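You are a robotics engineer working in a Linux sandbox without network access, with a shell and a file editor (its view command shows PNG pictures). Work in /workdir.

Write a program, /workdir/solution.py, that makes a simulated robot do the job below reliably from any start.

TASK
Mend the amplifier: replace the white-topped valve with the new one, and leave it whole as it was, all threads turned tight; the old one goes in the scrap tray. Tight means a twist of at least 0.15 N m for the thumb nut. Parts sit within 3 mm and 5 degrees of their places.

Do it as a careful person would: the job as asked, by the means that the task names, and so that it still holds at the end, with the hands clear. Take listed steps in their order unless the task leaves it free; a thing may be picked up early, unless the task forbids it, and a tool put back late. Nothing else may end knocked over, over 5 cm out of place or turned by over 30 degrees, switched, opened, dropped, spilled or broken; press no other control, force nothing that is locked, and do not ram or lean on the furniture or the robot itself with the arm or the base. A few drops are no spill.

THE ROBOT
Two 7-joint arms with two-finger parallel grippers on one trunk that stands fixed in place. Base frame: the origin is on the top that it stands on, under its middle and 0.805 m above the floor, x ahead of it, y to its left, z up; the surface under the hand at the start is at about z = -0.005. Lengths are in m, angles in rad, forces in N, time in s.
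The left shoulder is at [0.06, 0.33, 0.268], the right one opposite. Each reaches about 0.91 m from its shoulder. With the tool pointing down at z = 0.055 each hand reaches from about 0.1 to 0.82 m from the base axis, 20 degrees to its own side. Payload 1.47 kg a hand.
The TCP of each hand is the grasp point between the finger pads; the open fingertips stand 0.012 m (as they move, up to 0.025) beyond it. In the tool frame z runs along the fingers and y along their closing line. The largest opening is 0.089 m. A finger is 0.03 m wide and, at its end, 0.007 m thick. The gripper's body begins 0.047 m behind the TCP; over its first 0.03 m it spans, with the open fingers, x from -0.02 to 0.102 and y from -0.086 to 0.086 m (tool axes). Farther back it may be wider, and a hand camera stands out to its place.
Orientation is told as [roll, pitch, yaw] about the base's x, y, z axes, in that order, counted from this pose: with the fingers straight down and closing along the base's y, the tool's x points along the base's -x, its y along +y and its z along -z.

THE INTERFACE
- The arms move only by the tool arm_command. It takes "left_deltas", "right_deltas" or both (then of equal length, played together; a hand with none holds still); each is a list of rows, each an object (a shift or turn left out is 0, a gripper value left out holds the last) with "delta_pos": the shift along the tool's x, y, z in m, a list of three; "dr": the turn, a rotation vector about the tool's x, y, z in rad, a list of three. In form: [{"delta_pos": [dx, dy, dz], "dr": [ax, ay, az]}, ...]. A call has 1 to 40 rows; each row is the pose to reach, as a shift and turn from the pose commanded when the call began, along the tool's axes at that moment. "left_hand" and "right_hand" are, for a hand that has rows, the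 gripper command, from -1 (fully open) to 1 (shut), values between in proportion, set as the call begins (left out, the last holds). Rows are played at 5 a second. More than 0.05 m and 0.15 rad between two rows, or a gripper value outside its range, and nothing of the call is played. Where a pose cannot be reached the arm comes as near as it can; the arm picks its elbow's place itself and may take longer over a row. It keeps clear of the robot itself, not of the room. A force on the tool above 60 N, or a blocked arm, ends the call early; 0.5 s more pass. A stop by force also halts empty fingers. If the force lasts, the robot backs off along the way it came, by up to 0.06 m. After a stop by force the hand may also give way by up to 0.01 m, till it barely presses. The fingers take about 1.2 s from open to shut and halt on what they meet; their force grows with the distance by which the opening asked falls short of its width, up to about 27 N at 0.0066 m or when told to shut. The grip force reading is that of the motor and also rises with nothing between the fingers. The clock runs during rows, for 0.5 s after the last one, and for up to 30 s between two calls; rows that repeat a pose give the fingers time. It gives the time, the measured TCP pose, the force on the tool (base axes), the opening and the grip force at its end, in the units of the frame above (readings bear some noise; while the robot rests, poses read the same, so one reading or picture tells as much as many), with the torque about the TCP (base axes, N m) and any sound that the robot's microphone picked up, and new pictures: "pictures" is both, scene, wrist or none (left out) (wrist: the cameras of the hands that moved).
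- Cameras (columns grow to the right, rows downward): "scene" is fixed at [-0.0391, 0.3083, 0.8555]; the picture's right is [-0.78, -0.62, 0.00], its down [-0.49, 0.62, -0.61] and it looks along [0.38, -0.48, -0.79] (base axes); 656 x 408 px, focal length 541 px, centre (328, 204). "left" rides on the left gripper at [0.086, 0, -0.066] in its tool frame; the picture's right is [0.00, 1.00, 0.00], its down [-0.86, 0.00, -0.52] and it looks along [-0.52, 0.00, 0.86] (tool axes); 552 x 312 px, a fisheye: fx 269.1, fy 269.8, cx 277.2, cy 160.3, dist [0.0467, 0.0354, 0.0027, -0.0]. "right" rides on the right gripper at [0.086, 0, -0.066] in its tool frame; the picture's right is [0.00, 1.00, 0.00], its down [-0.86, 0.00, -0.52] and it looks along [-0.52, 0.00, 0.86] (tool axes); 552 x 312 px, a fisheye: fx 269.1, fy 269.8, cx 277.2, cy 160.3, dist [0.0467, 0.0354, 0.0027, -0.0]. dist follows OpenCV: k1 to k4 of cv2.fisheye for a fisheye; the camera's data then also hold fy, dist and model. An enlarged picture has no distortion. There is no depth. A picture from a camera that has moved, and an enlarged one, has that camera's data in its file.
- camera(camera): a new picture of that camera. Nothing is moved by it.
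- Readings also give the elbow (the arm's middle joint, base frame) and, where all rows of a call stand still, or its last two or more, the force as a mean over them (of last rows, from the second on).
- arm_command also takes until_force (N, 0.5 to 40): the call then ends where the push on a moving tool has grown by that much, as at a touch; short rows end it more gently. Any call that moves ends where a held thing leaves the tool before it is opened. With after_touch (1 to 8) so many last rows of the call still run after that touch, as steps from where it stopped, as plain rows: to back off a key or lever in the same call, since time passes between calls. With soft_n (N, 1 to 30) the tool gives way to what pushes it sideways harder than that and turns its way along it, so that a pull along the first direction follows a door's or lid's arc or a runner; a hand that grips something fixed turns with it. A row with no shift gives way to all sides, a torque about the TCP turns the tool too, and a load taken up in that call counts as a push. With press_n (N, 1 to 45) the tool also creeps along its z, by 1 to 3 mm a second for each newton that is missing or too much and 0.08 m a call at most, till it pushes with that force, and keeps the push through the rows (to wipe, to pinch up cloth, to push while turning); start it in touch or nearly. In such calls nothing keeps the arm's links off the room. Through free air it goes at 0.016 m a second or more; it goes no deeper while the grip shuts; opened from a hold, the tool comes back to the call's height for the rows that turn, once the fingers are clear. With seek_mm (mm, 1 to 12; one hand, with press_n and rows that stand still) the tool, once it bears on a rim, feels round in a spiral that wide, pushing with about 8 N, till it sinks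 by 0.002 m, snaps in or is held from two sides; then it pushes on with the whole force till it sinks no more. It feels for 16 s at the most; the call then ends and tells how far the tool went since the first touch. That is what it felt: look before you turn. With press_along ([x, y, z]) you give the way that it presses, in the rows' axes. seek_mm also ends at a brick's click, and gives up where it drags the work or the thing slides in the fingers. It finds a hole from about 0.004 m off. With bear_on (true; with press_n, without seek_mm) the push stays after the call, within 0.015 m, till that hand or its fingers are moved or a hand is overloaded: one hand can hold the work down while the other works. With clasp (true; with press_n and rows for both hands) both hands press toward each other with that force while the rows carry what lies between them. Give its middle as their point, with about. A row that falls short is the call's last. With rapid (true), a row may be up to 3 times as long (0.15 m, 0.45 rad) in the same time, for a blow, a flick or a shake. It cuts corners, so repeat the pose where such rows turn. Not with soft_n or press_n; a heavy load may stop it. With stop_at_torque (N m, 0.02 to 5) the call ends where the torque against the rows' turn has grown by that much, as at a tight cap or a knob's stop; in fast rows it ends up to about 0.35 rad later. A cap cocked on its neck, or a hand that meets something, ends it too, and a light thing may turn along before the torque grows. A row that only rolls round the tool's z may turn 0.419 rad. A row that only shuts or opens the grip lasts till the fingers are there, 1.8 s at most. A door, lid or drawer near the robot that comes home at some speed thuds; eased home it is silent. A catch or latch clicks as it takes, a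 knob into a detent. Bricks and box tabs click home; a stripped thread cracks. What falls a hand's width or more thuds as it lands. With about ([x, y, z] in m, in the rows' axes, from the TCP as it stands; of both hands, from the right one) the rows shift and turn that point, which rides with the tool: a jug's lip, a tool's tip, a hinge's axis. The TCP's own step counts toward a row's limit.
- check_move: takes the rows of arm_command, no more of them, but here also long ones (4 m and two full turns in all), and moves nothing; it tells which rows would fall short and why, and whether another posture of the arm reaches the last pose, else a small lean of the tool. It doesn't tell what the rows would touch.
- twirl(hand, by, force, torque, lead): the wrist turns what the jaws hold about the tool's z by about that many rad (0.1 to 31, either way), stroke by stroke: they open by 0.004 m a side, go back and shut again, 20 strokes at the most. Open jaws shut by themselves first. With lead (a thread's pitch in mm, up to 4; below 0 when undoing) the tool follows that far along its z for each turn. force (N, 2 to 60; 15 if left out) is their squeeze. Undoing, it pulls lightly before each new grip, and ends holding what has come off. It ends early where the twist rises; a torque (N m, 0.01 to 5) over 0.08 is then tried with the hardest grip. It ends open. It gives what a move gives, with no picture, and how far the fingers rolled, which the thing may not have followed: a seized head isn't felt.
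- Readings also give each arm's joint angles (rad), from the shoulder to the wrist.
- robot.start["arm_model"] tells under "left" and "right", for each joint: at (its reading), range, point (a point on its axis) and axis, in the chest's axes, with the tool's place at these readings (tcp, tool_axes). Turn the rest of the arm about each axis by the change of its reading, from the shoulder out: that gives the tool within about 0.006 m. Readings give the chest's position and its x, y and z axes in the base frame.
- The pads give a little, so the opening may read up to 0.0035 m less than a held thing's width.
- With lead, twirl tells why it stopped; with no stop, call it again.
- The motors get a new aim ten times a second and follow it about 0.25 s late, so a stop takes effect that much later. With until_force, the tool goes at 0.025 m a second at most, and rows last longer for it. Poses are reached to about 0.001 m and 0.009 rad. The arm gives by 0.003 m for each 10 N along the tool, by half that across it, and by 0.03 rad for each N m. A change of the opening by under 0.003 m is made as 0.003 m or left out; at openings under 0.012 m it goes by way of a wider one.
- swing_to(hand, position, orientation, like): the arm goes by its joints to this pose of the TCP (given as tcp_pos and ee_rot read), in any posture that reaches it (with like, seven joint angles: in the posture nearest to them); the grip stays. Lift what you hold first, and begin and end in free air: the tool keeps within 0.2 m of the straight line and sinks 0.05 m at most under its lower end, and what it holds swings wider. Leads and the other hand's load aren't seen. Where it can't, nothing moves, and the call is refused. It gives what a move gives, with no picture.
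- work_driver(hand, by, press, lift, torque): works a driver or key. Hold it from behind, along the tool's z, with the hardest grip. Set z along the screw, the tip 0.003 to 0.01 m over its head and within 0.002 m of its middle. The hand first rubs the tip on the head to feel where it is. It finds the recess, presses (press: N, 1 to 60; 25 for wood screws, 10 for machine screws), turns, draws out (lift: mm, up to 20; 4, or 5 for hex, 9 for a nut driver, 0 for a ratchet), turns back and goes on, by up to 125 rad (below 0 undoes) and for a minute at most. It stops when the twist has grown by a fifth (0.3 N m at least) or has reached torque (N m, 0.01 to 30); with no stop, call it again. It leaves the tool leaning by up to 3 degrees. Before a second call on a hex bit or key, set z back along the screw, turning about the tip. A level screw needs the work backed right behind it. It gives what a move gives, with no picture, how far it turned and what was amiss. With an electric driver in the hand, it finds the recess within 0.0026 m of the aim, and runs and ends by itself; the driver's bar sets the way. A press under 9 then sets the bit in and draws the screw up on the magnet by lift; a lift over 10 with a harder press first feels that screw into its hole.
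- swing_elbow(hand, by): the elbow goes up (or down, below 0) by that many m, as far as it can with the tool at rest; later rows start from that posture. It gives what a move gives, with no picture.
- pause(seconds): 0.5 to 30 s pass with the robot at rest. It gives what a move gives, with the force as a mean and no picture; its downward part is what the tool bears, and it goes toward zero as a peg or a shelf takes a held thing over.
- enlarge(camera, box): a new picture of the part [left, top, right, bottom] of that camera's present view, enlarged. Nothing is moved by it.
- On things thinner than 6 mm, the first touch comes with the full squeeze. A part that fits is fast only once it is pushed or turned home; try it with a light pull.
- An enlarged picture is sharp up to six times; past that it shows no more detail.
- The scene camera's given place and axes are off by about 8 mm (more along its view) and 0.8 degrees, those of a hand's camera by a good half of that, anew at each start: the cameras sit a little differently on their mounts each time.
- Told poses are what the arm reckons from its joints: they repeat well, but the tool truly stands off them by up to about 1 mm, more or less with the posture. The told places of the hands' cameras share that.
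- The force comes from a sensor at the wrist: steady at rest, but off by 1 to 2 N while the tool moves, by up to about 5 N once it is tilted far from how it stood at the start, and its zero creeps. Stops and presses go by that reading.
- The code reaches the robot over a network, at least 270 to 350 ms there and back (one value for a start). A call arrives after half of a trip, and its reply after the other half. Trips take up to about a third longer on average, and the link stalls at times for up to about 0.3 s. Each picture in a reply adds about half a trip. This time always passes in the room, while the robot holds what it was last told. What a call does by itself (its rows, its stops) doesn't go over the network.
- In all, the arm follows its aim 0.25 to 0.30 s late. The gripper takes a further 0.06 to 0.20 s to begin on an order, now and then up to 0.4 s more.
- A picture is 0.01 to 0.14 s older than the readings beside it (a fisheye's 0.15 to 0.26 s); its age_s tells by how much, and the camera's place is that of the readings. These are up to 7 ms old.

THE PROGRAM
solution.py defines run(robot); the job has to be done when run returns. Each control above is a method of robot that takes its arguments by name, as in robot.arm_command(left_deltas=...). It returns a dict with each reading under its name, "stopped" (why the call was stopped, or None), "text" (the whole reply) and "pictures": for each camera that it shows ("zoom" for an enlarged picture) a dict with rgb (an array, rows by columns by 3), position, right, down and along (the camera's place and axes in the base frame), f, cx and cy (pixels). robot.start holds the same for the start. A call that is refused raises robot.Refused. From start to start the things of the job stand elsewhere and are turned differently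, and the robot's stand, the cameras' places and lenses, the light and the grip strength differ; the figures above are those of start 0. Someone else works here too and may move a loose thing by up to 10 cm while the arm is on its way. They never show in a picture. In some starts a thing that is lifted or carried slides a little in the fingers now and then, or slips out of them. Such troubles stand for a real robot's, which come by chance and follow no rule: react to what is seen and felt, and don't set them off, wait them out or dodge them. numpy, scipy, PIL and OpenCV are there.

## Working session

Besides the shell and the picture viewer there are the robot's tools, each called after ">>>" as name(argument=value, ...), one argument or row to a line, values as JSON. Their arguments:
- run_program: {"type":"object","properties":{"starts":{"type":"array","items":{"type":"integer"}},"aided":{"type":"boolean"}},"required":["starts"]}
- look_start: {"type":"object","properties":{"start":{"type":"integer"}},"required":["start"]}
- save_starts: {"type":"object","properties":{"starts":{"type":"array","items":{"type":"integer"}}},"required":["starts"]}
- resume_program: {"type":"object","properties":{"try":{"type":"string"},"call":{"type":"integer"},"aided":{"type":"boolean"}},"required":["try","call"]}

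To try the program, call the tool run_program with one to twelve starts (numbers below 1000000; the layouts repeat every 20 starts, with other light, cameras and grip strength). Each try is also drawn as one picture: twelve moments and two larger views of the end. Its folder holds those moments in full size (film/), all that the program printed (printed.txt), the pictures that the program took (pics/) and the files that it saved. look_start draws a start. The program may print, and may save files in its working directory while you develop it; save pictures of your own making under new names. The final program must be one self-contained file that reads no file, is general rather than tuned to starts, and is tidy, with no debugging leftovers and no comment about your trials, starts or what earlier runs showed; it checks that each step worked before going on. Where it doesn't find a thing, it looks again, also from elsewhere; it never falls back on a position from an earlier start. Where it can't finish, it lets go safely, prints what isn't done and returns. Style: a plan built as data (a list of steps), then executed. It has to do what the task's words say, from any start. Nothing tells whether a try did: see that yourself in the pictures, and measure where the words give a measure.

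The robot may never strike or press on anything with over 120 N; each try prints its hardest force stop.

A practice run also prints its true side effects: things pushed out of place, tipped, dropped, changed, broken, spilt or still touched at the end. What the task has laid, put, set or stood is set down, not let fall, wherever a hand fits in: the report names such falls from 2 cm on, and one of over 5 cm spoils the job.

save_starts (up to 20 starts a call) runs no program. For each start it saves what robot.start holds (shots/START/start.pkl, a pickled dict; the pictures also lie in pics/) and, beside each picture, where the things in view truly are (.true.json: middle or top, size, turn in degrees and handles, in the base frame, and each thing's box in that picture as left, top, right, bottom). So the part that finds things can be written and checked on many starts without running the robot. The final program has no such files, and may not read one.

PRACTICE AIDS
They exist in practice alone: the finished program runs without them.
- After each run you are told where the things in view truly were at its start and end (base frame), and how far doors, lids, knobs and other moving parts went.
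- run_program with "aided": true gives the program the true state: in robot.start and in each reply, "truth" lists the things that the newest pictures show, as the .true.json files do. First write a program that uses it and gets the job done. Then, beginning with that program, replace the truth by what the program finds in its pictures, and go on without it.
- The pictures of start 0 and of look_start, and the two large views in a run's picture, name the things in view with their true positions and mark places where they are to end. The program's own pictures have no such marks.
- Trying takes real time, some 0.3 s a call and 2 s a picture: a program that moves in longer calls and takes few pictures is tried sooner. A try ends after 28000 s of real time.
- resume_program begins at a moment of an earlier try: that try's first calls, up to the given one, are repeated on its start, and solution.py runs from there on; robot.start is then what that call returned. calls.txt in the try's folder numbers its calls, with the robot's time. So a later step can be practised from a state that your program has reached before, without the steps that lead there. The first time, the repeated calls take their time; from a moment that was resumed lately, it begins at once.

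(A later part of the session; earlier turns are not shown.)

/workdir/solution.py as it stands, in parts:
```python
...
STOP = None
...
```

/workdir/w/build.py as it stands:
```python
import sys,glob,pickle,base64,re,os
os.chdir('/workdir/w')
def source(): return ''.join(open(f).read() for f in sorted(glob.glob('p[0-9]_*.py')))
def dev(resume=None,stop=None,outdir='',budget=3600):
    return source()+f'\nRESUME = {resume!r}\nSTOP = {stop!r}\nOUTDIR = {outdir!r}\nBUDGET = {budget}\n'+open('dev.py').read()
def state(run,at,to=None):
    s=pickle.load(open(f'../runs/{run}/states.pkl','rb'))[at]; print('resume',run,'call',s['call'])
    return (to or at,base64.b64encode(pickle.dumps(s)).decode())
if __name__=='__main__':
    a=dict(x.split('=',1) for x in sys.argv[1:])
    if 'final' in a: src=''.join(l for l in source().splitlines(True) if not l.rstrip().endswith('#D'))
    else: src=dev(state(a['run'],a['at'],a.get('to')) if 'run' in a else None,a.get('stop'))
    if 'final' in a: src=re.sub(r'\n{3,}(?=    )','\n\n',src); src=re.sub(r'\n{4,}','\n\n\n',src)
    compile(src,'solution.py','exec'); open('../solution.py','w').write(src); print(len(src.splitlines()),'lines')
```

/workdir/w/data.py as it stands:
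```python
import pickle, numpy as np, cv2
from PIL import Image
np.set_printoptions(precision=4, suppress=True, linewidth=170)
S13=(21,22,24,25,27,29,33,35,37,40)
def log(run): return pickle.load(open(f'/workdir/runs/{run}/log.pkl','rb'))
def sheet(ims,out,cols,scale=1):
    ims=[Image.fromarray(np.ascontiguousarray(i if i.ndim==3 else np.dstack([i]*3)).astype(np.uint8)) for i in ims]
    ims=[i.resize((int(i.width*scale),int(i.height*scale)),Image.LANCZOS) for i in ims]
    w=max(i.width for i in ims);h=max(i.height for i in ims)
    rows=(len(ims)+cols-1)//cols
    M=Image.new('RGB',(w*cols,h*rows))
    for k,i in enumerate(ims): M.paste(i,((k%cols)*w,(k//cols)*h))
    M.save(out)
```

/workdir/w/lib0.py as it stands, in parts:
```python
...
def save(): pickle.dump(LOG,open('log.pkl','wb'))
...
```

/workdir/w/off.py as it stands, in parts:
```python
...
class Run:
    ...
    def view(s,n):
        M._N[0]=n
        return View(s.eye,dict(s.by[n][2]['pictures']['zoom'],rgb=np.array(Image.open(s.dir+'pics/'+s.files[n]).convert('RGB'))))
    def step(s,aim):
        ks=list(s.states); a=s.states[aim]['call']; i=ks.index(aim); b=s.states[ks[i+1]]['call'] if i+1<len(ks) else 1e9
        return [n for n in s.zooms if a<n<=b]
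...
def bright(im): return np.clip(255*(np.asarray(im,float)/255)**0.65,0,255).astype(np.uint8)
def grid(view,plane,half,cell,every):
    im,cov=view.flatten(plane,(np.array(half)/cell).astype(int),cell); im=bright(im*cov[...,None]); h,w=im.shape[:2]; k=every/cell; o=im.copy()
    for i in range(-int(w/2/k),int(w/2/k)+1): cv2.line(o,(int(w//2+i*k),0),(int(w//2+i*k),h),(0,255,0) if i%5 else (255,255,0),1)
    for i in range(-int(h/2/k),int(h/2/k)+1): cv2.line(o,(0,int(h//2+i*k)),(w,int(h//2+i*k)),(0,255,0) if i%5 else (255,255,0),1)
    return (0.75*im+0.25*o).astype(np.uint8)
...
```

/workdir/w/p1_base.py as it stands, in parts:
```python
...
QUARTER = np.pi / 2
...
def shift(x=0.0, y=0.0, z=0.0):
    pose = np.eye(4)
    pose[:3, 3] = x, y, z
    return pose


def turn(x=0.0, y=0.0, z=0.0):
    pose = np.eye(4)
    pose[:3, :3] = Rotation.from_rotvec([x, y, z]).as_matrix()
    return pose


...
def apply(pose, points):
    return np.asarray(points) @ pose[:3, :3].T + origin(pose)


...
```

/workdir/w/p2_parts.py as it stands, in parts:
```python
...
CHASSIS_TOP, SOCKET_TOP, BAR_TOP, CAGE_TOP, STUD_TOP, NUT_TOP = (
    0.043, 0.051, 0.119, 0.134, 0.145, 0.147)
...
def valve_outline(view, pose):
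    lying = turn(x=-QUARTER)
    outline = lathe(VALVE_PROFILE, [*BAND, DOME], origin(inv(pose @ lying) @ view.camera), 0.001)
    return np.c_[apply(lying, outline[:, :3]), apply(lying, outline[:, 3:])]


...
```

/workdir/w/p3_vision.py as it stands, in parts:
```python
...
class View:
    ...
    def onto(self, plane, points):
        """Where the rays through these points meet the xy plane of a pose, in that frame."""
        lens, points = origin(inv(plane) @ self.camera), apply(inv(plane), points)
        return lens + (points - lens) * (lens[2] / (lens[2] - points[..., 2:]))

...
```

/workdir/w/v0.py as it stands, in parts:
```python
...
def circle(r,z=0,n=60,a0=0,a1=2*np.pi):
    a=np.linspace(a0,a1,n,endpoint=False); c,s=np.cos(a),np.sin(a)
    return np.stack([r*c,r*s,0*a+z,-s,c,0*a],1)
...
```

```bash
cd /workdir && tail -4 runs/016_start121/notes.txt | cut -c1-200; echo; tail -7 runs/016_start126/notes.txt | cut -c1-200; echo;  sed -n '/plug the new/,/put the bar/p' runs/016_start127/notes.txt | cut -c1-235 | sed 's/ T \[[^]]*\]//; s/ q \[[^]]*\]//'; grep -h " \. r " runs/016_start12{3,6,7}/notes.txt | cut -c1-190
```

```text
[161 387.9] white [np.float32(28.154577), np.float32(153.7357), np.float32(23.302385)]
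[161 387.9] ===== pull the old valve
[162 394.5]    . l [0.3202 0.0225 0.1569] e [-0.  -0.4  0.4] [-2. -4.  8.] w 0.0308 F [-0.3 -0.4 -0.3] T [ 0.07 -0.04 -0.02] q [ 0.8 -0.2  0.3  2.6 -0.6  0.7 -1.5]  
[163 404.1]    . r [ 0.3122 -0.0779  0.1313] e [ 0.7 -0.8 26.5] [-7. 10. -1.] w 0.0077 F [-1.4 -1.8 -0.7] T [ 0.23 -0.07 -0.01] q [ 0.2 -0.4  0.6  2.8  0.8  0.7  1.8]  ['stopped in row 38 (right hand)

[179 433.8]    . l [ 0.2756 -0.0552  0.2733] e [-0.6 -0.4 -0.2] [ 7. -1.  7.] w 0.0312 F [0.2 0.  0.2] T [ 0.    0.01 -0.01] q [ 0.7 -0.1  0.3  2.   0.   1.2 -1. ]  
[180 433.8] patches [(146, array([ 0.2789, -0.2058,  0.0205]))]
[181 433.8] valve 0.6215 0.8307 [-1.87    0.4797 -0.    ] [ -0.       0.     -43.5211]
[181 433.8] ===== lay the new valve ready
[181 433.8] pick (np.float64(0.011721568584619927), np.float64(0.028999999999999995), 0, 1, 0.035) 0.0091
[182 441.9]    . l [ 0.2648 -0.2021  0.0733] e [-0.7  0.6 -0.5] [ 3.  1. -0.] w 0.0603 F [0.2 0.1 0.1] T [-0.01  0.02  0.  ] q [ 1.   0.5  0.2  1.8 -0.2  0.8  1. ]  
[183 441.9] valve 0.0471 0.1164 [  0.6655 -12.0115  -0.    ] [  -0.        0.     -202.4834]

[191 476.2] ===== plug the new valve in
[192 484.0]    . l [0.3221 0.1008 0.2009] e [-0.4  0.3  0.8] [-2. -2.  2.] w 0.0887 F [-0.5 -0.1  0.1]  
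[193 484.0] stud 0.7683 0.8519 [ 0.1449  0.034  -0.    ]
[194 484.0] stud 0.7979 0.8944 [ 0.1191  0.5964 -0.    ]
[194 484.0] amp [0.3226 0.1008 0.1501] 0.0877 0.0051 span 0.1634
[195 489.9]    . l [0.2971 0.4411 0.0759] e [-0.3 -0.5  0.1] [-4. -2. -1.] w 0.0601 F [-0.6 -0.2  0.7]  
[196 489.9] valve 0.6217 0.7586 [ 1.125   1.5992 -0.    ] [-0.     -0.      2.9149]
[197 491.9]    . l [0.2982 0.4433 0.0652] e [-0.1  0.  -0.6] [-4. -1. -5.] w 0.0601 F [-0.3  0.   0. ]  
[198 493.6]    . l [0.2982 0.4432 0.0654] e [-0.1 -0.1 -0.4] [-2. -2. -0.] w 0.0347 F [-0.1 -0.1  0.1]  
[199 496.1]    . l [0.2981 0.4431 0.0341] e [-0.2 -0.2 -0.7] [-2. -2. -0.] w 0.0347 F [-0.6 -0.6  0.1] {'until_force': 5} 
[200 497.8]    . l [0.298  0.4428 0.0311] e [-0.3 -0.5  0.3] [-3. -3.  1.] w 0.0347 F [-0.6 -0.6  1.2] {'until_force': 3} 
[201 499.2]    . l [0.298  0.4428 0.0311] e [-0.3 -0.5  0.3] [-3. -3. -1.] w 0.0347 F [-0.3 -0.3  1.1]  
[202 500.5]    . l [0.298  0.4428 0.031 ] e [-0.4 -0.8  0.2] [-4. -4. -2.] w 0.0347 F [-0.3 -0.8  1.1]  
[203 501.8]    . l [0.2989 0.4434 0.031 ] e [ 0.3 -0.5  0.2] [-5. -5. -2.] w 0.0347 F [-0.5 -0.4  0.8]  
[204 503.1]    . l [0.2989 0.4434 0.031 ] e [ 0.7 -0.4  0.2] [-6. -6. -3.] w 0.0347 F [-0.3  0.   0.4]  
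[205 504.6]    . l [0.2976 0.4439 0.0312] e [-0.2  0.2  0.4] [-0. -4. -2.] w 0.0347 F [-0.3 -0.3  0.5]  
[206 506.0]    . l [0.2979 0.4438 0.0311] e [-0.4  0.5  0.3] [ 3. -4. -2.] w 0.0347 F [-1.5  0.9  3.3]  
[207 507.3]    . l [0.2984 0.4431 0.031 ] e [-0.1  0.1  0.2] [-5.  1. -1.] w 0.0347 F [-0.2  0.6  0.9]  
[208 509.0]    . l [0.2986 0.4429 0.0312] e [ 0.1 -0.1  0.4] [-4. -1.  0.] w 0.0205 F [0.8 0.  1.3]  
[209 511.1]    . l [0.2979 0.443  0.061 ] e [-0.6 -0.   0.2] [-5. -0. -1.] w 0.0205 F [-0.2 -0.3  0.3]  
[210 518.2]    . l [0.3073 0.0954 0.1838] e [-0.6 -0.2  0.1] [-2. -2.  1.] w 0.0205 F [-0.5  0.4  0.2]  
[211 520.8]    . l [0.3077 0.0957 0.1215] e [-0.2  0.1  0.8] [-3. -2. -0.] w 0.0205 F [-0.5  0.4  0.3]  
[212 520.8] valve 0.8117 0.6528 [ 0.032  -1.6703 -2.5041] [ 9.7431 -0.0138 -0.3368]
[213 522.7]    . l [0.3055 0.0955 0.1144] e [-0.5  0.5  0.9] [-2. -4. -0.] w 0.0205 F [-0.3  0.  -0.1]  
[214 524.0]    . l [0.306  0.0943 0.1143] e [-0.3 -0.4  0.8] [-4. -6. -0.] w 0.0205 F [-0.2 -0.1 -0.3]  
[215 525.4]    . l [0.3063 0.0946 0.1141] e [ 0.1 -0.5  0.6] [ 3. -4.  1.] w 0.0205 F [-0.6 -0.1  0.1]  
[216 528.5]    . l [0.3068 0.0929 0.1087] e [ 0.6 -2.2  5.4] [ -2. -13.   0.] w 0.0205 F [ 0.   0.8 11.1] {'until_force': 14} 
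[216 528.5] offer [0. 0. 0.] False sunk 1.8365
[217 530.4]    . l [0.3075 0.0912 0.1088] e [ 1.3 -3.9 15.5] [ -2. -14.   0.] w 0.0205 F [ 0.1 -0.1  1.1] {'until_force': 8} ["stopped in row 5 (left hand): the force on the 
[217 530.4] push 5.4235 [ 0.1 -0.1  1.1]
[218 532.4]    . l [0.3071 0.0907 0.1083] e [-0.4 -0.5  9.5] [-2. -5. -2.] w 0.0205 F [0.1 0.1 1.4] {'until_force': 8} ["stopped in row 5 (left hand): the force on the tool c
[218 532.4] push 4.9963 [0.1 0.1 1.4]
[219 534.3]    . l [0.3068 0.091  0.1083] e [-0.3  0.3 10. ] [-0. -0.  1.] w 0.0205 F [-0.2  0.7  0.5] {'until_force': 8} ["stopped in row 5 (left hand): the force on the too
[219 534.3] push 4.9963 [-0.2  0.7  0.5]
[220 536.2]    . l [0.3068 0.0909 0.1084] e [ 0.  -0.1 10.1] [ 0. -0. -0.] w 0.0205 F [-0.3  0.3  0.6] {'until_force': 8} ["stopped in row 5 (left hand): the force on the too
[220 536.2] push 5.0963 [-0.3  0.3  0.6]
[221 537.7]    . l [0.3062 0.0912 0.1082] e [-0.6  0.3 -0.2] [-0.  0. -1.] w 0.0313 F [-0.6  0.7  0.5]  
[222 537.7] valve 0.4178 0.3564 [ 1.7399  7.2217 -0.2366] [-4.8756 -0.0399 39.8332]
[223 540.6]    . l [0.3064 0.0907 0.169 ] e [-0.4 -0.2  0.6] [-0.  0. -1.] w 0.0313 F [-0.3  0.   0. ]  
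[223 540.6] ===== put the bar on
[1 4.5]    . r [ 0.2494 -0.5603  0.4005] e [-0.6 -0.3  0.5] [ 2.  3. -1.] w 0.0889 F [-0.1  0.1  0.4] T [-0.02 -0.02  0.  ] q [ 0.1 -0.8 -0.6  2.  -0.4  1.8 -2.3]  
[136 343.0]    . r [0.3377 0.0235 0.1045] e [-2.3  1.2  1.9] [ 3. -0.  0.] w 0.0 F [0.2 0.1 0.7] T [-0.06  0.02  0.01] q [0.1 0.  0.8 2.5 0.6 0.4 2. ]  
[137 345.1]    . r [0.3376 0.0237 0.0797] e [-2.4  1.4  2.1] [ 3. -0.  0.] w 0.0 F [-0.1  0.2  0.8] T [-0.09 -0.02  0.01] q [0.1 0.1 0.8 2.5 0.5 0.3 2. ]  
[138 349.3]    . r [0.3383 0.0227 0.0728] e [-1.7  0.4  5.2] [ 3. -0.  0.] w 0.0 F [0.  0.3 0.9] T [-0.09  0.03  0.02] q [0.1 0.1 0.8 2.5 0.5 0.3 2. ] {'until_force': 3} ["stopped in row 17 
[139 351.4]    . r [0.3385 0.023  0.0727] e [ 0.2  0.3 -0.1] [-4.  2.  1.] w 0.0 F [-5.7 -5.  18.3] T [-0.31  0.25 -0.01] q [0.1 0.1 0.8 2.5 0.5 0.3 2. ] {'press_n': 18, 'bear_on': True, 'pr
[156 379.9]    . r [0.3379 0.0239 0.0966] e [-0.6  0.9 -6.1] [ 5. -2.  0.] w 0.0 F [-0.1 -0.2  0.4] T [-0.01 -0.02  0.  ] q [0.1 0.  0.8 2.5 0.5 0.3 2. ]  
[157 388.6]    . r [ 0.2506 -0.5604  0.4   ] e [ 0.6 -0.4  0. ] [1. 4. 1.] w 0.0 F [ 0.1 -0.2  0.4] T [0.02 0.   0.01] q [ 0.1 -0.8 -0.6  2.  -0.4  1.8 -2.3]  
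[1 3.3]    . r [ 0.2489 -0.5603  0.4005] e [-1.1 -0.3  0.5] [ 0.  0. -1.] w 0.0889 F [0.2 0.  0.2] T [0.01 0.03 0.  ] q [ 0.4 -0.9 -0.7  2.  -0.5  1.9 -2.1]  
[150 364.7]    . r [ 0.3075 -0.0503  0.1043] e [-1.2 -0.   0.5] [-3.  3.  0.] w 0.0 F [-0.3  0.1  0.8] T [-0.05 -0.07  0.01] q [ 0.2 -0.2  0.6  2.7  0.8  0.5  1.6]  
[151 366.8]    . r [ 0.3079 -0.0508  0.0783] e [-0.8 -0.5 -0.5] [-3.  3. -2.] w 0.0 F [-0.3 -0.1  0.7] T [-0.03 -0.06  0.02] q [ 0.2 -0.1  0.6  2.7  0.9  0.4  1.6]  
[152 369.9]    . r [ 0.3077 -0.0509  0.0751] e [-1.  -0.6  6.3] [-3.  3. -2.] w 0.0 F [-0.3 -0.2  1.2] T [-0.01 -0.03  0.02] q [ 0.2 -0.1  0.6  2.7  0.9  0.4  1.6] {'until_force': 3} ["stopp
[153 372.0]    . r [ 0.308  -0.0506  0.075 ] e [ 0.3  0.3 -0.1] [-3. -1. -0.] w 0.0 F [-6.3 -3.5 17.1] T [-0.23  0.12 -0.03] q [ 0.2 -0.1  0.6  2.7  0.9  0.4  1.6] {'press_n': 18, 'bear_on':
[167 396.9]    . r [ 0.3081 -0.0507  0.0985] e [ 0.1 -0.1 -6.5] [4. 1. 0.] w 0.0 F [ 0.1 -0.3  0.3] T [ 0.02 -0.01  0.03] q [ 0.2 -0.2  0.6  2.7  0.8  0.5  1.6]  
[168 405.4]    . r [ 0.2503 -0.5609  0.3994] e [ 0.3 -0.9 -0.6] [ 5. -8.  4.] w 0.0 F [ 0.3 -0.3  0.4] T [0.04 0.02 0.02] q [ 0.4 -0.9 -0.7  2.  -0.5  1.9 -2.1]  
[1 4.3]    . r [ 0.2493 -0.5599  0.3998] e [-0.7  0.1 -0.2] [ 4. -1.  3.] w 0.0887 F [ 0.2  0.2 -0.1] T [-0.03  0.03  0.  ] q [ 0.3 -0.9 -0.6  2.  -0.5  1.8 -2.2]  
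[142 362.8]    . r [ 0.317  -0.0029  0.1075] e [-2.6  1.4  2.1] [5. 0. 3.] w 0.0 F [-0.1 -0.2  0.2] T [ 0.02  0.   -0.03] q [ 0.2 -0.1  0.6  2.6  0.7  0.5  1.7]  
[143 364.9]    . r [ 0.3173 -0.0027  0.0823] e [-2.3  1.6  1.9] [5. 0. 3.] w 0.0 F [ 0.2 -0.6  0. ] T [ 0.08  0.04 -0.01] q [ 0.2 -0.   0.6  2.6  0.7  0.4  1.7]  
[144 369.4]    . r [ 0.3178 -0.0029  0.0754] e [-1.8  1.4  5. ] [5. 0. 3.] w 0.0 F [-0.2  0.   0.7] T [ 0.   -0.01 -0.03] q [0.2 0.  0.6 2.6 0.7 0.4 1.7] {'until_force': 3} ["stopped in row 
[145 371.5]    . r [ 0.3181 -0.0028  0.0754] e [0.3 0.1 0. ] [-4.  2. -0.] w 0.0 F [-6.4 -4.4 18.1] T [-0.23  0.2  -0.05] q [0.2 0.  0.6 2.6 0.7 0.4 1.7] {'press_n': 18, 'bear_on': True, 'pr
[162 400.6]    . r [ 0.3172 -0.003   0.0988] e [-0.9 -0.2 -6.6] [ 4. -2. -1.] w 0.0 F [-0.2 -0.2  0.2] T [ 0.02 -0.03 -0.04] q [ 0.2 -0.1  0.6  2.6  0.7  0.5  1.7]  
[163 409.1]    . r [ 0.2502 -0.5597  0.4005] e [0.2 0.3 0.5] [3. 2. 1.] w 0.0 F [ 0.3 -0.7  0.3] T [ 0.11  0.05 -0.02] q [ 0.3 -0.8 -0.6  2.  -0.5  1.8 -2.2]  
```

View /workdir/runs/016_start121/film.png

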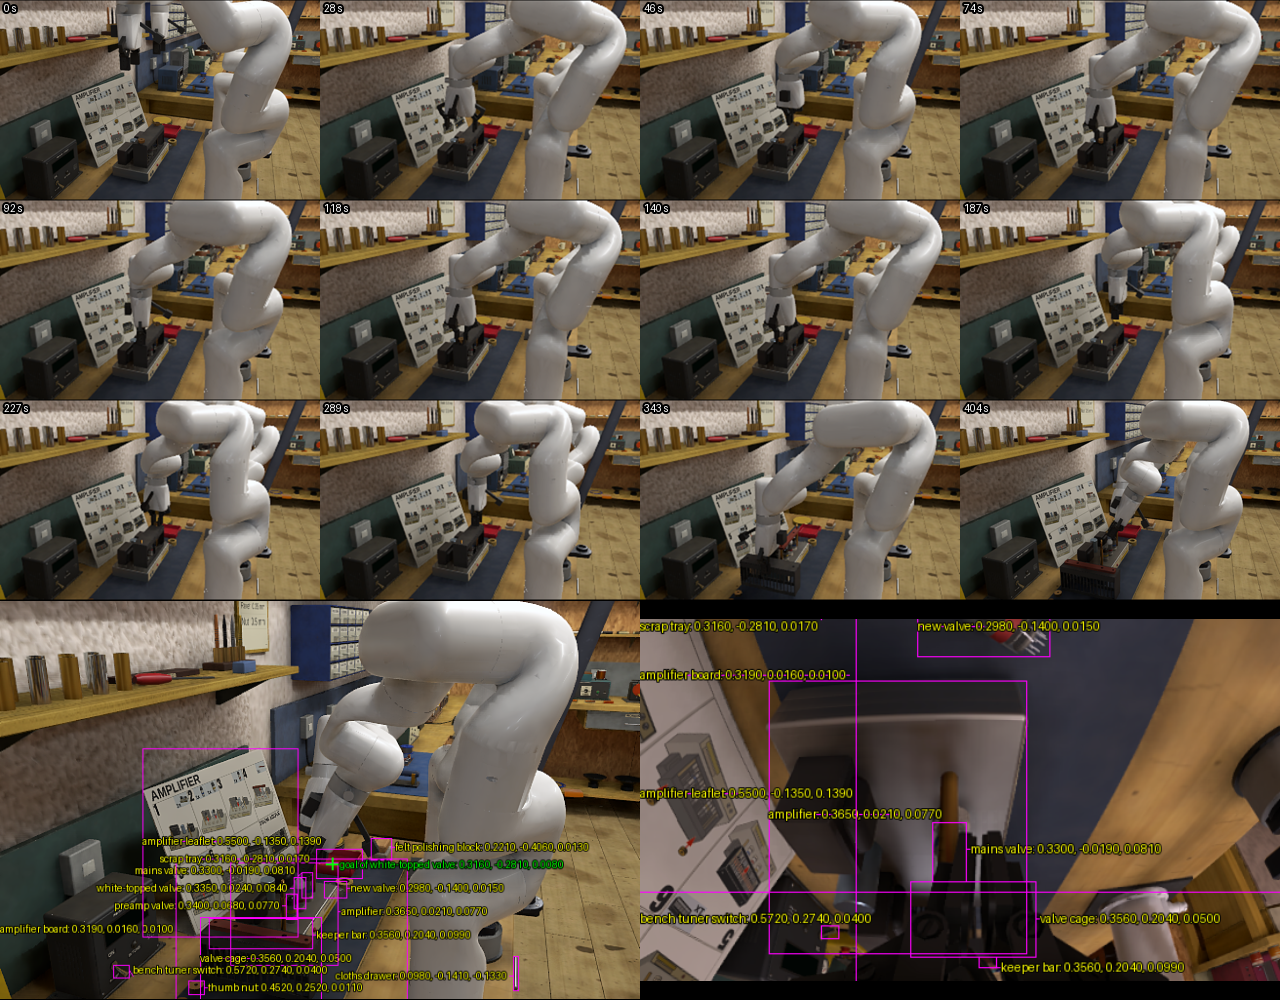

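```bash
cd /workdir && sed -n '/plug the new/,/put the bar/p' runs/016_start123/notes.txt | cut -c1-235 | sed 's/ T \[[^]]*\]//; s/ q \[[^]]*\]//' | cut -c1-150 | tail -n +6 | awk 'NR<32 || /offer|push|valve|snap/' ; for s in 123 127; do sed -n '/put the bar/,$p' runs/016_start$s/notes.txt | grep -vE " \. |stud 0|^right|^left|^chest|^stops|^[^[]" | cut -c1-130; done
```

```text
[194 468.4]    . l [0.3753 0.4671 0.073 ] e [-0.2 -0.1  0. ] [-2.  1.  2.] w 0.0597 F [0.4 0.5 0.4]  
[195 468.4] valve 0.6233 0.7267 [-0.8381  0.128  -0.    ] [-0.    -0.     1.457]
[196 470.3]    . l [0.3738 0.4676 0.063 ] e [-0.8  0.2  0. ] [0. 1. 1.] w 0.0597 F [0.6 1.1 0.1]  
[197 471.8]    . l [0.3737 0.4676 0.063 ] e [-0.9  0.2  0. ] [0. 1. 1.] w 0.035 F [0.5 0.9 0. ]  
[198 474.3]    . l [0.3744 0.4669 0.0319] e [-0.2 -0.5 -0.1] [0. 1. 3.] w 0.035 F [0.2 0.5 0.2] {'until_force': 5} 
[199 476.0]    . l [0.3743 0.4671 0.0285] e [-0.3 -0.3  0.5] [0. 1. 1.] w 0.035 F [0.3 0.5 0.4] {'until_force': 3} 
[200 477.3]    . l [0.3743 0.4672 0.0276] e [-0.3 -0.2 -0.4] [0. 1. 1.] w 0.035 F [0.2 0.6 0. ]  
[201 478.6]    . l [0.3743 0.4671 0.0276] e [-0.5 -0.4 -0.4] [0. 1. 1.] w 0.035 F [0.1 0.6 0.1]  
[202 479.8]    . l [0.3743 0.4671 0.0276] e [-0.7 -0.5 -0.4] [0. 2. 2.] w 0.035 F [ 0.1  0.7 -0.2]  
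[203 481.1]    . l [0.3751 0.4676 0.0275] e [-0.1 -0.2 -0.5] [0. 3. 2.] w 0.035 F [0.2 0.9 0.2]  
[204 482.4]    . l [0.3751 0.4675 0.0275] e [ 0.2 -0.2 -0.5] [1. 3. 3.] w 0.035 F [0.3 0.8 0.1]  
[205 483.7]    . l [0.3742 0.4669 0.0277] e [-0.4 -0.7 -0.3] [1. 4. 3.] w 0.035 F [ 0.5  0.6 -0.2]  
[206 484.9]    . l [0.3742 0.467  0.0277] e [-0.6 -0.9 -0.3] [1. 4. 4.] w 0.035 F [0.4 0.5 0. ]  
[207 486.6]    . l [0.3742 0.4673 0.0288] e [-0.6 -0.6  0.8] [1. 4. 6.] w 0.0205 F [0.3 0.8 0.3]  
[208 488.7]    . l [0.3742 0.4674 0.0585] e [-0.6 -0.5  0.5] [1. 4. 4.] w 0.0205 F [ 0.3  0.3 -0.3]  
[209 495.8]    . l [0.3425 0.1231 0.182 ] e [ 0.4 -0.1  0.8] [-4.  3.  2.] w 0.0205 F [ 0.8 -0.9 -0.4]  
[210 498.3]    . l [0.3419 0.123  0.1187] e [-0.2 -0.2  0.5] [-4.  3.  2.] w 0.0205 F [ 1.1 -0.8 -0.3]  
[211 498.3] valve 0.7553 0.6168 [-0.1899 -0.7329 -1.7015] [-13.7411   0.0041   1.1209]
[212 500.1]    . l [0.3399 0.1223 0.1105] e [ 0.1 -0.2  0.8] [-0.  7.  3.] w 0.0205 F [ 1.1 -0.8 -0.5]  
[213 501.4]    . l [0.3408 0.1228 0.1105] e [1.  0.2 0.8] [-3. -2.  6.] w 0.0205 F [ 1.4 -0.6 -0.6]  
[214 502.7]    . l [0.3399 0.1221 0.1102] e [ 0.7 -0.3  0.5] [ 2. -0.  8.] w 0.0205 F [ 1.2 -0.7 -0.3]  
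[215 505.8]    . l [0.3405 0.1222 0.1023] e [ 1.3 -0.2  2.8] [ 5. -4.  9.] w 0.0205 F [0.3 1.  6.7] {'until_force': 14} 
[215 505.8] offer [0. 0. 0.] False sunk 4.3938
[216 507.9]    . l [0.3407 0.1222 0.0991] e [ 1.5 -0.2  9.6] [ 1. -5.  9.] w 0.0205 F [ 1.4 -1.   0.6] {'until_force': 8} ['heard: snap', "stopped in 
[216 507.9] push -0.4932 [ 1.4 -1.   0.6]
[217 509.4]    . l [0.3407 0.1223 0.099 ] e [ 0.   0.1 -0.1] [-4.  6. -9.] w 0.0312 F [ 1.  -0.7  0.1]  
[218 509.4] valve 0.7236 0.7709 [-0.1782 -0.657  -1.0376] [ 7.5185 -0.0024 -1.507 ]
[219 512.2]    . l [0.3402 0.1221 0.1588] e [-0.5 -0.1 -0.3] [-4.  6. -7.] w 0.0312 F [ 0.4 -0.9 -0.6]  
[219 512.2] ===== put the bar on
[219 512.2] ===== put the bar on
[222 517.3] amp [0.3579 0.1263 0.1473] -0.0526 0.0023 span 0.1641
[224 523.0] see bar 0.9387 1.0 [ 0.1242 -0.777  -0.1611] [-0.      0.      2.1238]
[237 544.1] held bar 0.8546 0.8772 [0.0065 0.335  1.1535] [-4.9509  0.3232  0.8387]
[244 556.7] offer [0. 0. 0.] False sunk 7.4789
[245 560.8] short by 0.6215
[248 565.0] see bar 0.7408 0.876 [-0.2501 -0.0016  0.3609] [ 0.     -0.      4.2645]
[248 565.0] ===== put the cage on
[251 567.4] amp [0.3578 0.1261 0.1473] -0.0528 0.0023 span 0.164
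[253 573.3] see cage 0.8159 0.9588 [ 0.3648 -0.3814 -0.4193] [-0.     -0.     -3.5908]
[264 591.5] held cage 0.7466 0.9136 [ 0.0101  0.151  -0.7344] [-0.1661  0.1552  5.3609]
[275 612.6] offer [0. 0. 0.] False sunk 7.3143
[276 614.7] short by -0.1135
[279 618.4] see cage 0.6985 0.8146 [-0.0926 -0.7012  0.0616] [ 0.     -0.      2.5993]
[279 618.4] ===== set the right nut on
[281 623.3] see right nut 0.9637 0.98 [0.3517 0.0982 0.3491] [-0. -0. -0.]
[296 647.3] held right nut 0.7587 0.8988 [ 0.1044  0.7071 -0.0956] [5.0047 1.5521 0.    ]
[301 656.3] offer [0. 0. 0.] True sunk 5.1584
[303 659.3] ===== tighten the right nut
[305 666.0] nut 0.959 1.0 [0.3528 0.0443 0.155 ]
[313 679.4] nut stands 0.0057
[340 771.7] twist [0.16 0.03 0.2 ] 06, 0.43]
[342 774.2] twist [ 0.15 -0.08  0.12] 
[344 776.7] twist [0.13 0.01 0.14] 
[346 779.2] twist [ 0.06  0.   -0.02] 
[348 781.7] twist [ 0.15 -0.1   0.12] 
[350 784.2] twist [-0.07  0.3   0.18] 
[352 786.7] twist [ 0.13  0.01 -0.03] 
[354 789.2] twist [0.06 0.17 0.21] 
[356 791.7] twist [-0.04  0.16  0.1 ] 
[358 794.2] twist [0.14 0.   0.02] 
[360 796.7] twist [-0.02  0.22  0.03] 
[362 799.2] twist [ 0.18  0.   -0.05] 
[364 801.7] twist [ 0.13  0.14 -0.13]
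[365 803.1] twist [ 0.24  0.02 -0.12]
[366 804.5] twist [ 0.    0.25 -0.04]
[367 806.0] twist [ 0.22  0.03 -0.09]
[371 811.2] nut 0.8888 0.9854 [0.3532 0.0442 0.1492]
[376 820.4] nut stands -0.0001
[378 822.9] twist [ 0.04  0.11 -0.01]
[380 825.4] twist [-0.04  0.21  0.15]
[382 827.9] twist [0.13 0.15 0.2 ]
[384 830.4] twist [0.01 0.19 0.11]
[386 832.9] twist [ 0.06  0.06 -0.02]
[388 835.4] twist [0.01 0.13 0.18]
[390 837.9] twist [ 0.06  0.11 -0.02]
[392 840.4] twist [ 0.2  -0.01 -0.02]
[394 843.3] ===== set the left nut on
[396 848.0] see left nut 0.9695 0.99 [-1.3735  1.3045  0.2945] [-0. -0.  0.]
[406 865.0] held left nut 0.7962 0.8676 [-0.0068 -0.2725 -0.3633] [-3.6753  0.1154  0.    ]
[410 872.5] offer [0. 0. 0.] True sunk 1.6106
[419 885.6] offer [0. 0. 0.] True sunk 5.1106
[421 888.5] ===== tighten the left nut
[423 895.8] nut 0.9451 0.99 [0.3619 0.2081 0.1548]
[430 907.5] nut stands 0.0055
[457 1000.1] twist [0.03 0.05 0.  ] .11, 0.5]
[459 1002.6] twist [0.05 0.09 0.15] 
[461 1005.1] twist [0.14 0.05 0.1 ] 
[463 1007.6] twist [0.11 0.08 0.13] 
[465 1010.1] twist [0.02 0.04 0.17] 
[467 1012.6] twist [0.01 0.13 0.26] 
[468 1014.0] twist [0.15 0.   0.12]
[469 1015.5] twist [-0.02  0.16  0.02]
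[470 1016.9] twist [-0.1   0.27  0.23]
[471 1018.3] twist [-0.04  0.27  0.23]
[475 1023.4] nut 0.9095 0.9877 [0.362  0.2083 0.149 ]
[480 1032.7] nut stands -0.0003
[482 1035.2] twist [0.11 0.12 0.16]
[484 1037.7] twist [0.19 0.05 0.11]
[486 1040.2] twist [0.23 0.06 0.08]
[488 1042.7] twist [-0.01  0.15  0.21]
[490 1045.2] twist [0.02 0.08 0.15]
[492 1047.7] twist [-0.03  0.19  0.15]
[494 1050.2] twist [0.05 0.   0.16]
[496 1052.7] twist [ 0.17 -0.01  0.05]
[498 1055.7] ===== take the hands clear
[223 540.6] ===== put the bar on
[226 545.6] amp [0.323  0.1007 0.1501] 0.0878 0.0051 span 0.1635
[228 551.5] see bar 0.9093 1.0 [-0.0044  0.221  -0.2608] [-0.     -0.     -0.0572]
[241 573.1] held bar 0.8698 0.9409 [-0.1441 -0.094   0.2139] [-9.9813  0.4334  1.2703]
[249 587.5] offer [0. 0. 0.] False sunk 6.6208
[250 591.7] short by 0.1818
[253 596.0] see bar 0.7887 0.9437 [-0.4368 -0.2201 -0.2298] [-0.     -0.      2.5401]
[253 596.0] ===== put the cage on
[256 598.4] amp [0.3227 0.1008 0.1501] 0.088 0.0051 span 0.1634
[258 604.5] see cage 0.8304 0.9981 [ 0.1272 -0.0692 -0.6788] [ 0.    -0.    -1.136]
[270 624.9] held cage 0.6642 0.844 [-0.3662 -0.0352 -1.3095] [ 3.3886 -0.4718  0.5553]
[281 647.0] offer [0. 0. 0.] False sunk 6.9705
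[282 649.4] short by -0.7704
[285 653.2] see cage 0.6886 0.8859 [ 0.0811 -0.0827 -0.6965] [-0.     -0.     -1.0432]
[285 653.2] ===== set the right nut on
[287 658.1] see right nut 0.9779 0.99 [-0.2849  0.7833 -0.3958] [-0. -0.  0.]
[299 679.4] held right nut 0.7371 0.8622 [0.1228 0.8914 0.4297] [ 7.7154 -0.4483  0.    ]
[307 693.2] offer [0. 0. 0.] True sunk 5.8763
[309 696.1] ===== tighten the right nut
[311 702.7] nut 0.9516 0.9872 [0.3299 0.0186 0.1581]
[321 718.7] nut stands 0.006
[348 815.9] twist [ 0.14 -0.15  0.16] , 0.11]
[350 818.5] twist [ 0.05 -0.05  0.29] 
[351 820.0] twist [-0.02  0.    0.26]
[352 821.5] twist [-0.03 -0.04  0.23]
[353 823.1] twist [ 0.05 -0.15  0.19]
[354 824.6] twist [ 0.09 -0.11  0.  ]
[358 830.1] nut 0.923 1.0 [0.3294 0.0192 0.1521]
[366 843.6] nut stands 0.0
[368 846.2] twist [ 0.1   0.06 -0.1 ]
[370 848.7] twist [ 0.09 -0.04 -0.08]
[372 851.4] twist [-0.02  0.18  0.05]
[374 854.1] twist [-0.04  0.17 -0.03]
[376 856.6] twist [-0.02  0.21 -0.04]
[378 859.2] twist [0.   0.05 0.12]
[380 861.8] twist [ 0.04 -0.01  0.12]
[382 864.4] twist [-0.06  0.17 -0.01]
[384 867.5] ===== set the left nut on
[386 872.4] see left nut 0.9758 0.99 [ 0.6278 -0.936  -0.2922] [-0. -0.  0.]
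[398 892.6] held left nut 0.7777 0.8287 [ 0.166   0.9054 -0.5378] [ 6.5902 -0.8072  0.    ]
[402 901.0] offer [0. 0. 0.] True sunk 6.0193
[404 904.0] ===== tighten the left nut
[406 910.9] nut 0.9674 0.99 [0.316  0.1817 0.1573]
[411 920.3] nut stands 0.0052
[438 1018.3] twist [ 0.14  0.04 -0.02] 3, 0.2]
[440 1020.9] twist [-0.09 -0.11  0.04] 
[442 1023.7] twist [-0.17 -0.15  0.09] 
[444 1026.4] twist [ 0.34 -0.02 -0.04] 
[446 1029.0] twist [ 0.04 -0.05  0.05] 
[448 1031.6] twist [0.15 0.1  0.02] 
[450 1034.2] twist [-0.2  -0.06  0.16] 
[452 1036.9] twist [-0.27  0.    0.1 ] 
[454 1039.5] twist [-0.03 -0.04  0.18] 
[456 1042.1] twist [-0.04  0.    0.13] 
[458 1044.9] twist [-0.13  0.05  0.15] 
[460 1047.5] twist [0.02 0.14 0.22] 
[462 1050.1] twist [0.01 0.11 0.19]
[463 1051.6] twist [-0.01  0.06  0.17]
[464 1053.1] twist [0.03 0.03 0.14]
[465 1054.6] twist [0.03 0.   0.13]
[469 1059.9] nut 0.9243 0.9965 [0.315  0.1817 0.1519]
[475 1070.8] nut stands -0.0002
[477 1073.3] twist [ 0.28  0.05 -0.01]
[479 1076.0] twist [-0.06  0.06 -0.03]
[481 1078.7] twist [-0.04  0.05 -0.02]
[483 1081.3] twist [-0.24  0.04 -0.01]
[485 1083.9] twist [-0.13  0.06  0.19]
[487 1086.5] twist [0.14 0.03 0.16]
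[489 1089.2] twist [-0.07 -0.03  0.07]
[491 1091.7] twist [0.02 0.06 0.16]
[493 1094.8] ===== take the hands clear
```

```bash
cd /workdir/w && cat > t7.py <<'E'
from off import *
for nm,a,b in (('016_start123',333,392),('016_start127',432,466)):
    r=Run(nm); y0=None; out=[]
    for n in range(a,b+1):
        name,kw,rep=r.by[n]
        if name=='enlarge': continue
        y=rep['left_ee_rot'][2]
        out.append(f"{n}{name[0]} y{y:.3f} z{rep['left_tcp_pos'][2]*1000:.1f} w{rep['left_width']*1000:.1f} F{rep['left_ft_force'][2]:.0f} T{rep['left_ft_torque'][2]:.2f}"+(' STOP' if rep['stopped'] else ''))
    print(' | '.join(out)); print()
r=Run('016_start123'); print(r.by[340][2]['text'][:420]); print(r.by[339][2]['text'][-300:])
E
python3 t7.py; ls ../runs | tr '\n' ' '; grep -l twirl ../runs/*/calls.txt
```

```text
333a y0.192 z165.6 w22.4 F-1 T0.01 | 334a y-1.590 z164.9 w33.4 F-1 T0.00 | 335a y-1.583 z164.8 w22.0 F-0 T-0.02 | 336a y0.197 z164.1 w21.7 F0 T-0.03 | 337a y-1.579 z164.3 w33.8 F-1 T-0.01 | 338a y-1.576 z164.3 w22.8 F-1 T-0.04 | 339a y2.731 z163.9 w22.0 F0 T0.01 STOP | 340p y2.733 z163.9 w22.0 F-0 T0.20 | 341a y2.678 z163.9 w22.0 F-1 T0.41 | 342p y2.672 z163.9 w22.0 F-0 T0.12 | 343a y2.620 z163.9 w22.0 F-0 T0.37 | 344p y2.613 z163.9 w22.0 F-0 T0.14 | 345a y2.560 z163.9 w22.4 F-1 T0.30 | 346p y2.555 z163.9 w22.4 F-0 T-0.02 | 347a y2.501 z163.8 w22.8 F-1 T0.25 | 348p y2.496 z163.8 w22.8 F-0 T0.12 | 349a y2.438 z163.8 w22.8 F-0 T0.27 | 350p y2.433 z163.8 w22.8 F-0 T0.18 | 351a y2.377 z163.8 w23.2 F-0 T0.26 | 352p y2.372 z163.8 w23.2 F-0 T-0.03 | 353a y2.316 z163.8 w23.2 F0 T0.25 | 354p y2.312 z163.8 w23.2 F0 T0.21 | 355a y2.254 z163.8 w23.2 F-0 T0.20 | 356p y2.250 z163.8 w23.2 F0 T0.10 | 357a y2.197 z163.7 w23.2 F-0 T0.19 | 358p y2.192 z163.7 w23.2 F-0 T0.02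 | 359a y2.132 z163.7 w23.2 F-0 T0.14 | 360p y2.129 z163.7 w23.2 F-0 T0.03 | 361a y2.072 z163.7 w22.8 F-0 T0.12 | 362p y2.068 z163.7 w22.8 F-1 T-0.05 | 363a y2.009 z163.7 w22.4 F-0 T0.07 | 364p y2.005 z163.7 w22.4 F-0 T-0.13 | 365p y2.005 z163.7 w22.4 F-0 T-0.12 | 366p y2.005 z163.7 w22.4 F-0 T-0.04 | 367p y2.005 z163.7 w22.4 F-0 T-0.09 | 368a y2.005 z163.7 w37.6 F-0 T-0.02 | 369a y2.005 z199.4 w37.6 F-1 T-0.01 | 370a y2.367 z199.6 w50.5 F-0 T-0.01 | 372a y2.365 z199.6 w37.6 F0 T-0.01 | 373a y2.365 z168.5 w37.6 F0 T0.00 | 374a y2.365 z163.9 w37.6 F-0 T0.00 | 375a y2.365 z164.0 w37.6 F-0 T-0.01 | 376a y2.367 z164.0 w23.2 F-0 T0.05 | 377a y2.347 z164.0 w23.2 F-0 T0.22 | 378p y2.344 z164.0 w23.2 F-0 T-0.01 | 379a y2.314 z164.0 w23.2 F-0 T0.26 | 380p y2.311 z164.0 w23.2 F-0 T0.15 | 381a y2.281 z164.0 w23.2 F-0 T0.19 | 382p y2.276 z164.0 w23.2 F-0 T0.20 | 383a y2.257 z164.0 w23.2 F0 T0.12 | 384p y2.249 z163.9 w23.2 F0 T0.11 | 385a y2.220 z163.9 w23.2 F0 T0.18 | 386p y2.216 z163.9 w23.2 F0 T-0.02 | 387a y2.196 z163.9 w23.2 F0 T0.20 | 388p y2.190 z163.9 w23.2 F-0 T0.18 | 389a y2.159 z163.9 w23.2 F-0 T0.15 | 390p y2.155 z163.9 w23.2 F0 T-0.02 | 391a y2.133 z163.9 w23.2 F-0 T0.16 | 392p y2.131 z163.9 w23.2 F-0 T-0.02

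432a y-1.343 z167.1 w34.1 F0 T-0.02 | 433a y-1.335 z167.6 w23.2 F0 T-0.04 | 434a y0.445 z167.0 w23.2 F0 T-0.01 | 435a y-1.330 z167.2 w34.4 F0 T-0.02 | 436a y-1.326 z167.1 w22.9 F0 T-0.05 | 437a y3.103 z167.0 w21.7 F0 T-0.01 STOP | 438p y3.103 z167.0 w21.7 F0 T-0.02 | 439a y3.047 z166.9 w21.7 F0 T0.00 | 440p y3.047 z166.9 w21.7 F1 T0.04 | 441a y2.991 z166.9 w21.7 F-0 T0.09 | 442p y2.988 z166.9 w21.7 F-0 T0.09 | 443a y2.937 z166.9 w21.7 F0 T0.13 | 444p y2.934 z167.0 w21.7 F0 T-0.04 | 445a y2.874 z167.0 w21.7 F0 T0.18 | 446p y2.869 z166.9 w21.7 F1 T0.05 | 447a y2.822 z167.0 w21.7 F0 T0.16 | 448p y2.815 z166.9 w21.7 F0 T0.02 | 449a y2.758 z167.0 w21.7 F-0 T0.26 | 450p y2.752 z167.0 w21.7 F-0 T0.16 | 451a y2.700 z166.9 w21.7 F-0 T0.30 | 452p y2.695 z166.9 w21.7 F-0 T0.10 | 453a y2.644 z167.0 w21.7 F-0 T0.32 | 454p y2.637 z167.0 w21.7 F-0 T0.18 | 455a y2.579 z167.0 w21.7 F-0 T0.33 | 456p y2.572 z167.0 w21.7 F-0 T0.13 | 457a y2.522 z167.0 w21.7 F-0 T0.37 | 458p y2.515 z167.0 w21.7 F0 T0.15 | 459a y2.466 z166.9 w21.7 F0 T0.45 | 460p y2.458 z166.9 w21.7 F0 T0.22 | 461a y2.409 z166.9 w22.0 F-0 T0.51 | 462p y2.398 z166.9 w22.0 F-0 T0.19 | 463p y2.396 z167.0 w22.0 F-0 T0.17 | 464p y2.396 z167.1 w22.0 F-0 T0.14 | 465p y2.396 z167.1 w22.0 F-0 T0.13 | 466a y2.386 z167.0 w38.1 F-0 T-0.03

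clock: 771.7
left_tcp_pos: [0.3534, 0.044, 0.1639]
left_ee_rot: [0.002, -0.004, 2.733]
left_ft_force: [0.3, -0.4, -0.1]
left_mean force: [0.22, -0.38, -0.08]
left_ft_torque: [0.16, 0.03, 0.2]
left_width: 0.022
left_grip_force: 27.8
left_joint angles: [0.017, -0.154, 0.738, 2.36, 0.136, 0.904, 0.257]
left_elbow: [0.0529, 0.295, 0.564]
right_tcp_pos: [0.2506, -0.5604, 0.4]
right_ee_rot: [-0.003, 0.002, -1.201]
right_ft
0.1051, -0.3811, 0.51]
left joints allow a turn about the tool's z of: [3.316, -3.491]
chest position: [-0.0, -0.0001, 0.2679]
chest axes: [[1.0, 0.0, 0.0], [0.0, 1.0, 0.0], [0.0, 0.0, 1.0]]
stopped in row 7 (left hand): the torque grew by the amount asked; the commanded pose is now the measured one
002_start1 003_start1 004_start0 005_start0 006_start0 007_start0 008_start0 009_start0 010_start0 011_start0 012_start0 013_start21 013_start22 013_start24 013_start25 013_start27 013_start29 013_start33 013_start35 013_start37 013_start40 014_start100 014_start108 014_start115 014_start119 015_start120 015_start123 015_start127 016_start121 016_start123 016_start126 016_start127 ../runs/005_start0/calls.txt
../runs/006_start0/calls.txt
```

```bash
cd /workdir/w && cat > t8.py <<'E'
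from off import *
r=Run('016_start123'); ims=[]
print(r.step('find the new valve'),r.step('find the white-topped valve'),r.step('set the right nut on'),r.step('lay the old valve in the scrap tray'))
v=r.view(r.step('find the new valve')[1]); ims.append(bright(v.rgb))
v=r.view(r.step('find the white-topped valve')[2]); ims.append(bright(v.rgb))
v=r.view(r.step('set the right nut on')[0]); ims.append(bright(v.rgb))
v=r.view(r.step('calibrate the camera')[-2]); ims.append(bright(v.rgb))
v=r.view(r.step('lay the old valve in the scrap tray')[-1]); ims.append(bright(v.rgb))
v=r.view(r.step('take the bar off')[2]); ims.append(grid(v,r.amp@shift(0.02,0,0.043),(0.138,0.138),0.0005,0.01))
sheet(ims,'a.png',3,0.8)
E
python3 t8.py
```

```text
[167, 169, 170] [132, 133, 134] [281, 295, 296] [159, 165]
```

View /workdir/w/a.png

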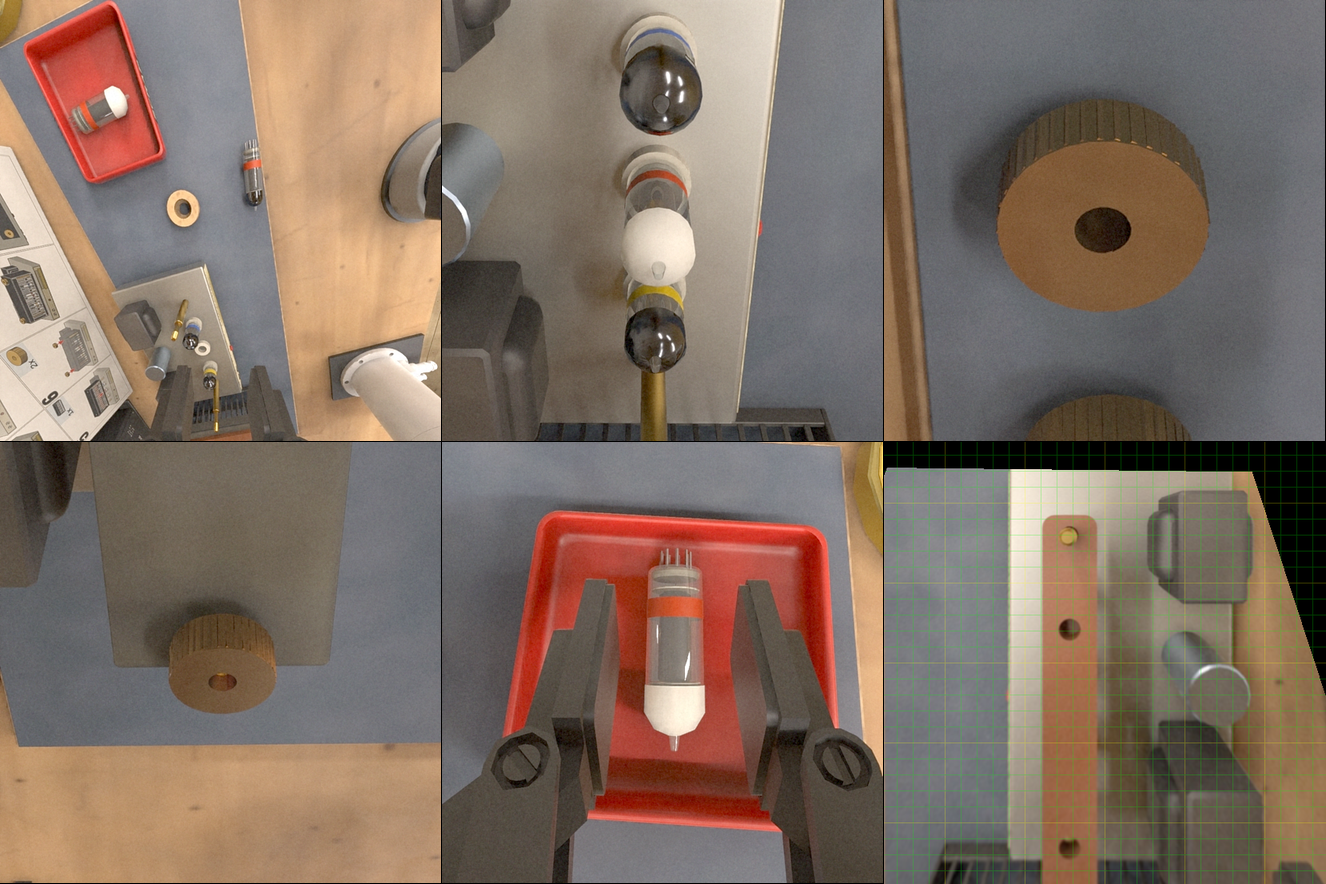

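```bash
cd /workdir/w && cat > t9.py <<'E'
from off import *
ims=[]
def sock(r,aim):
    amp=r.states[aim]['job']['amp']; return amp@shift(0,0,SOCKET_TOP)@turn(z=0.25-QUARTER)@turn(x=QUARTER)
r=Run('016_start123'); s=sock(r,'put the bar on')
def g(v,p):
    im=grid(v,p@shift(y=0.03),(0.02,0.045),0.0001,0.002)
    o=valve_outline(v,p); q=v.onto(p@shift(y=0.03),apply(p,o[:,:3]))[:,:2]/0.0001+[200,450]
    for u in q: cv2.circle(im,(int(round(u[0])),int(round(u[1]))),1,(0,255,255),-1)
    return im
ims.append(g(r.view(218),s))
ims.append(g(r.view(195),r.states['put the bar on']['job']['new_valve']))
for nm in ('016_start126',):
    r=Run(nm); ims.append(g(r.view(r.step('pull the old valve')[0]),sock(r,'pull the old valve')))
Image.fromarray(np.hstack(ims)).save('a.png')
E
python3 t9.py
```

```text
(no output)
```

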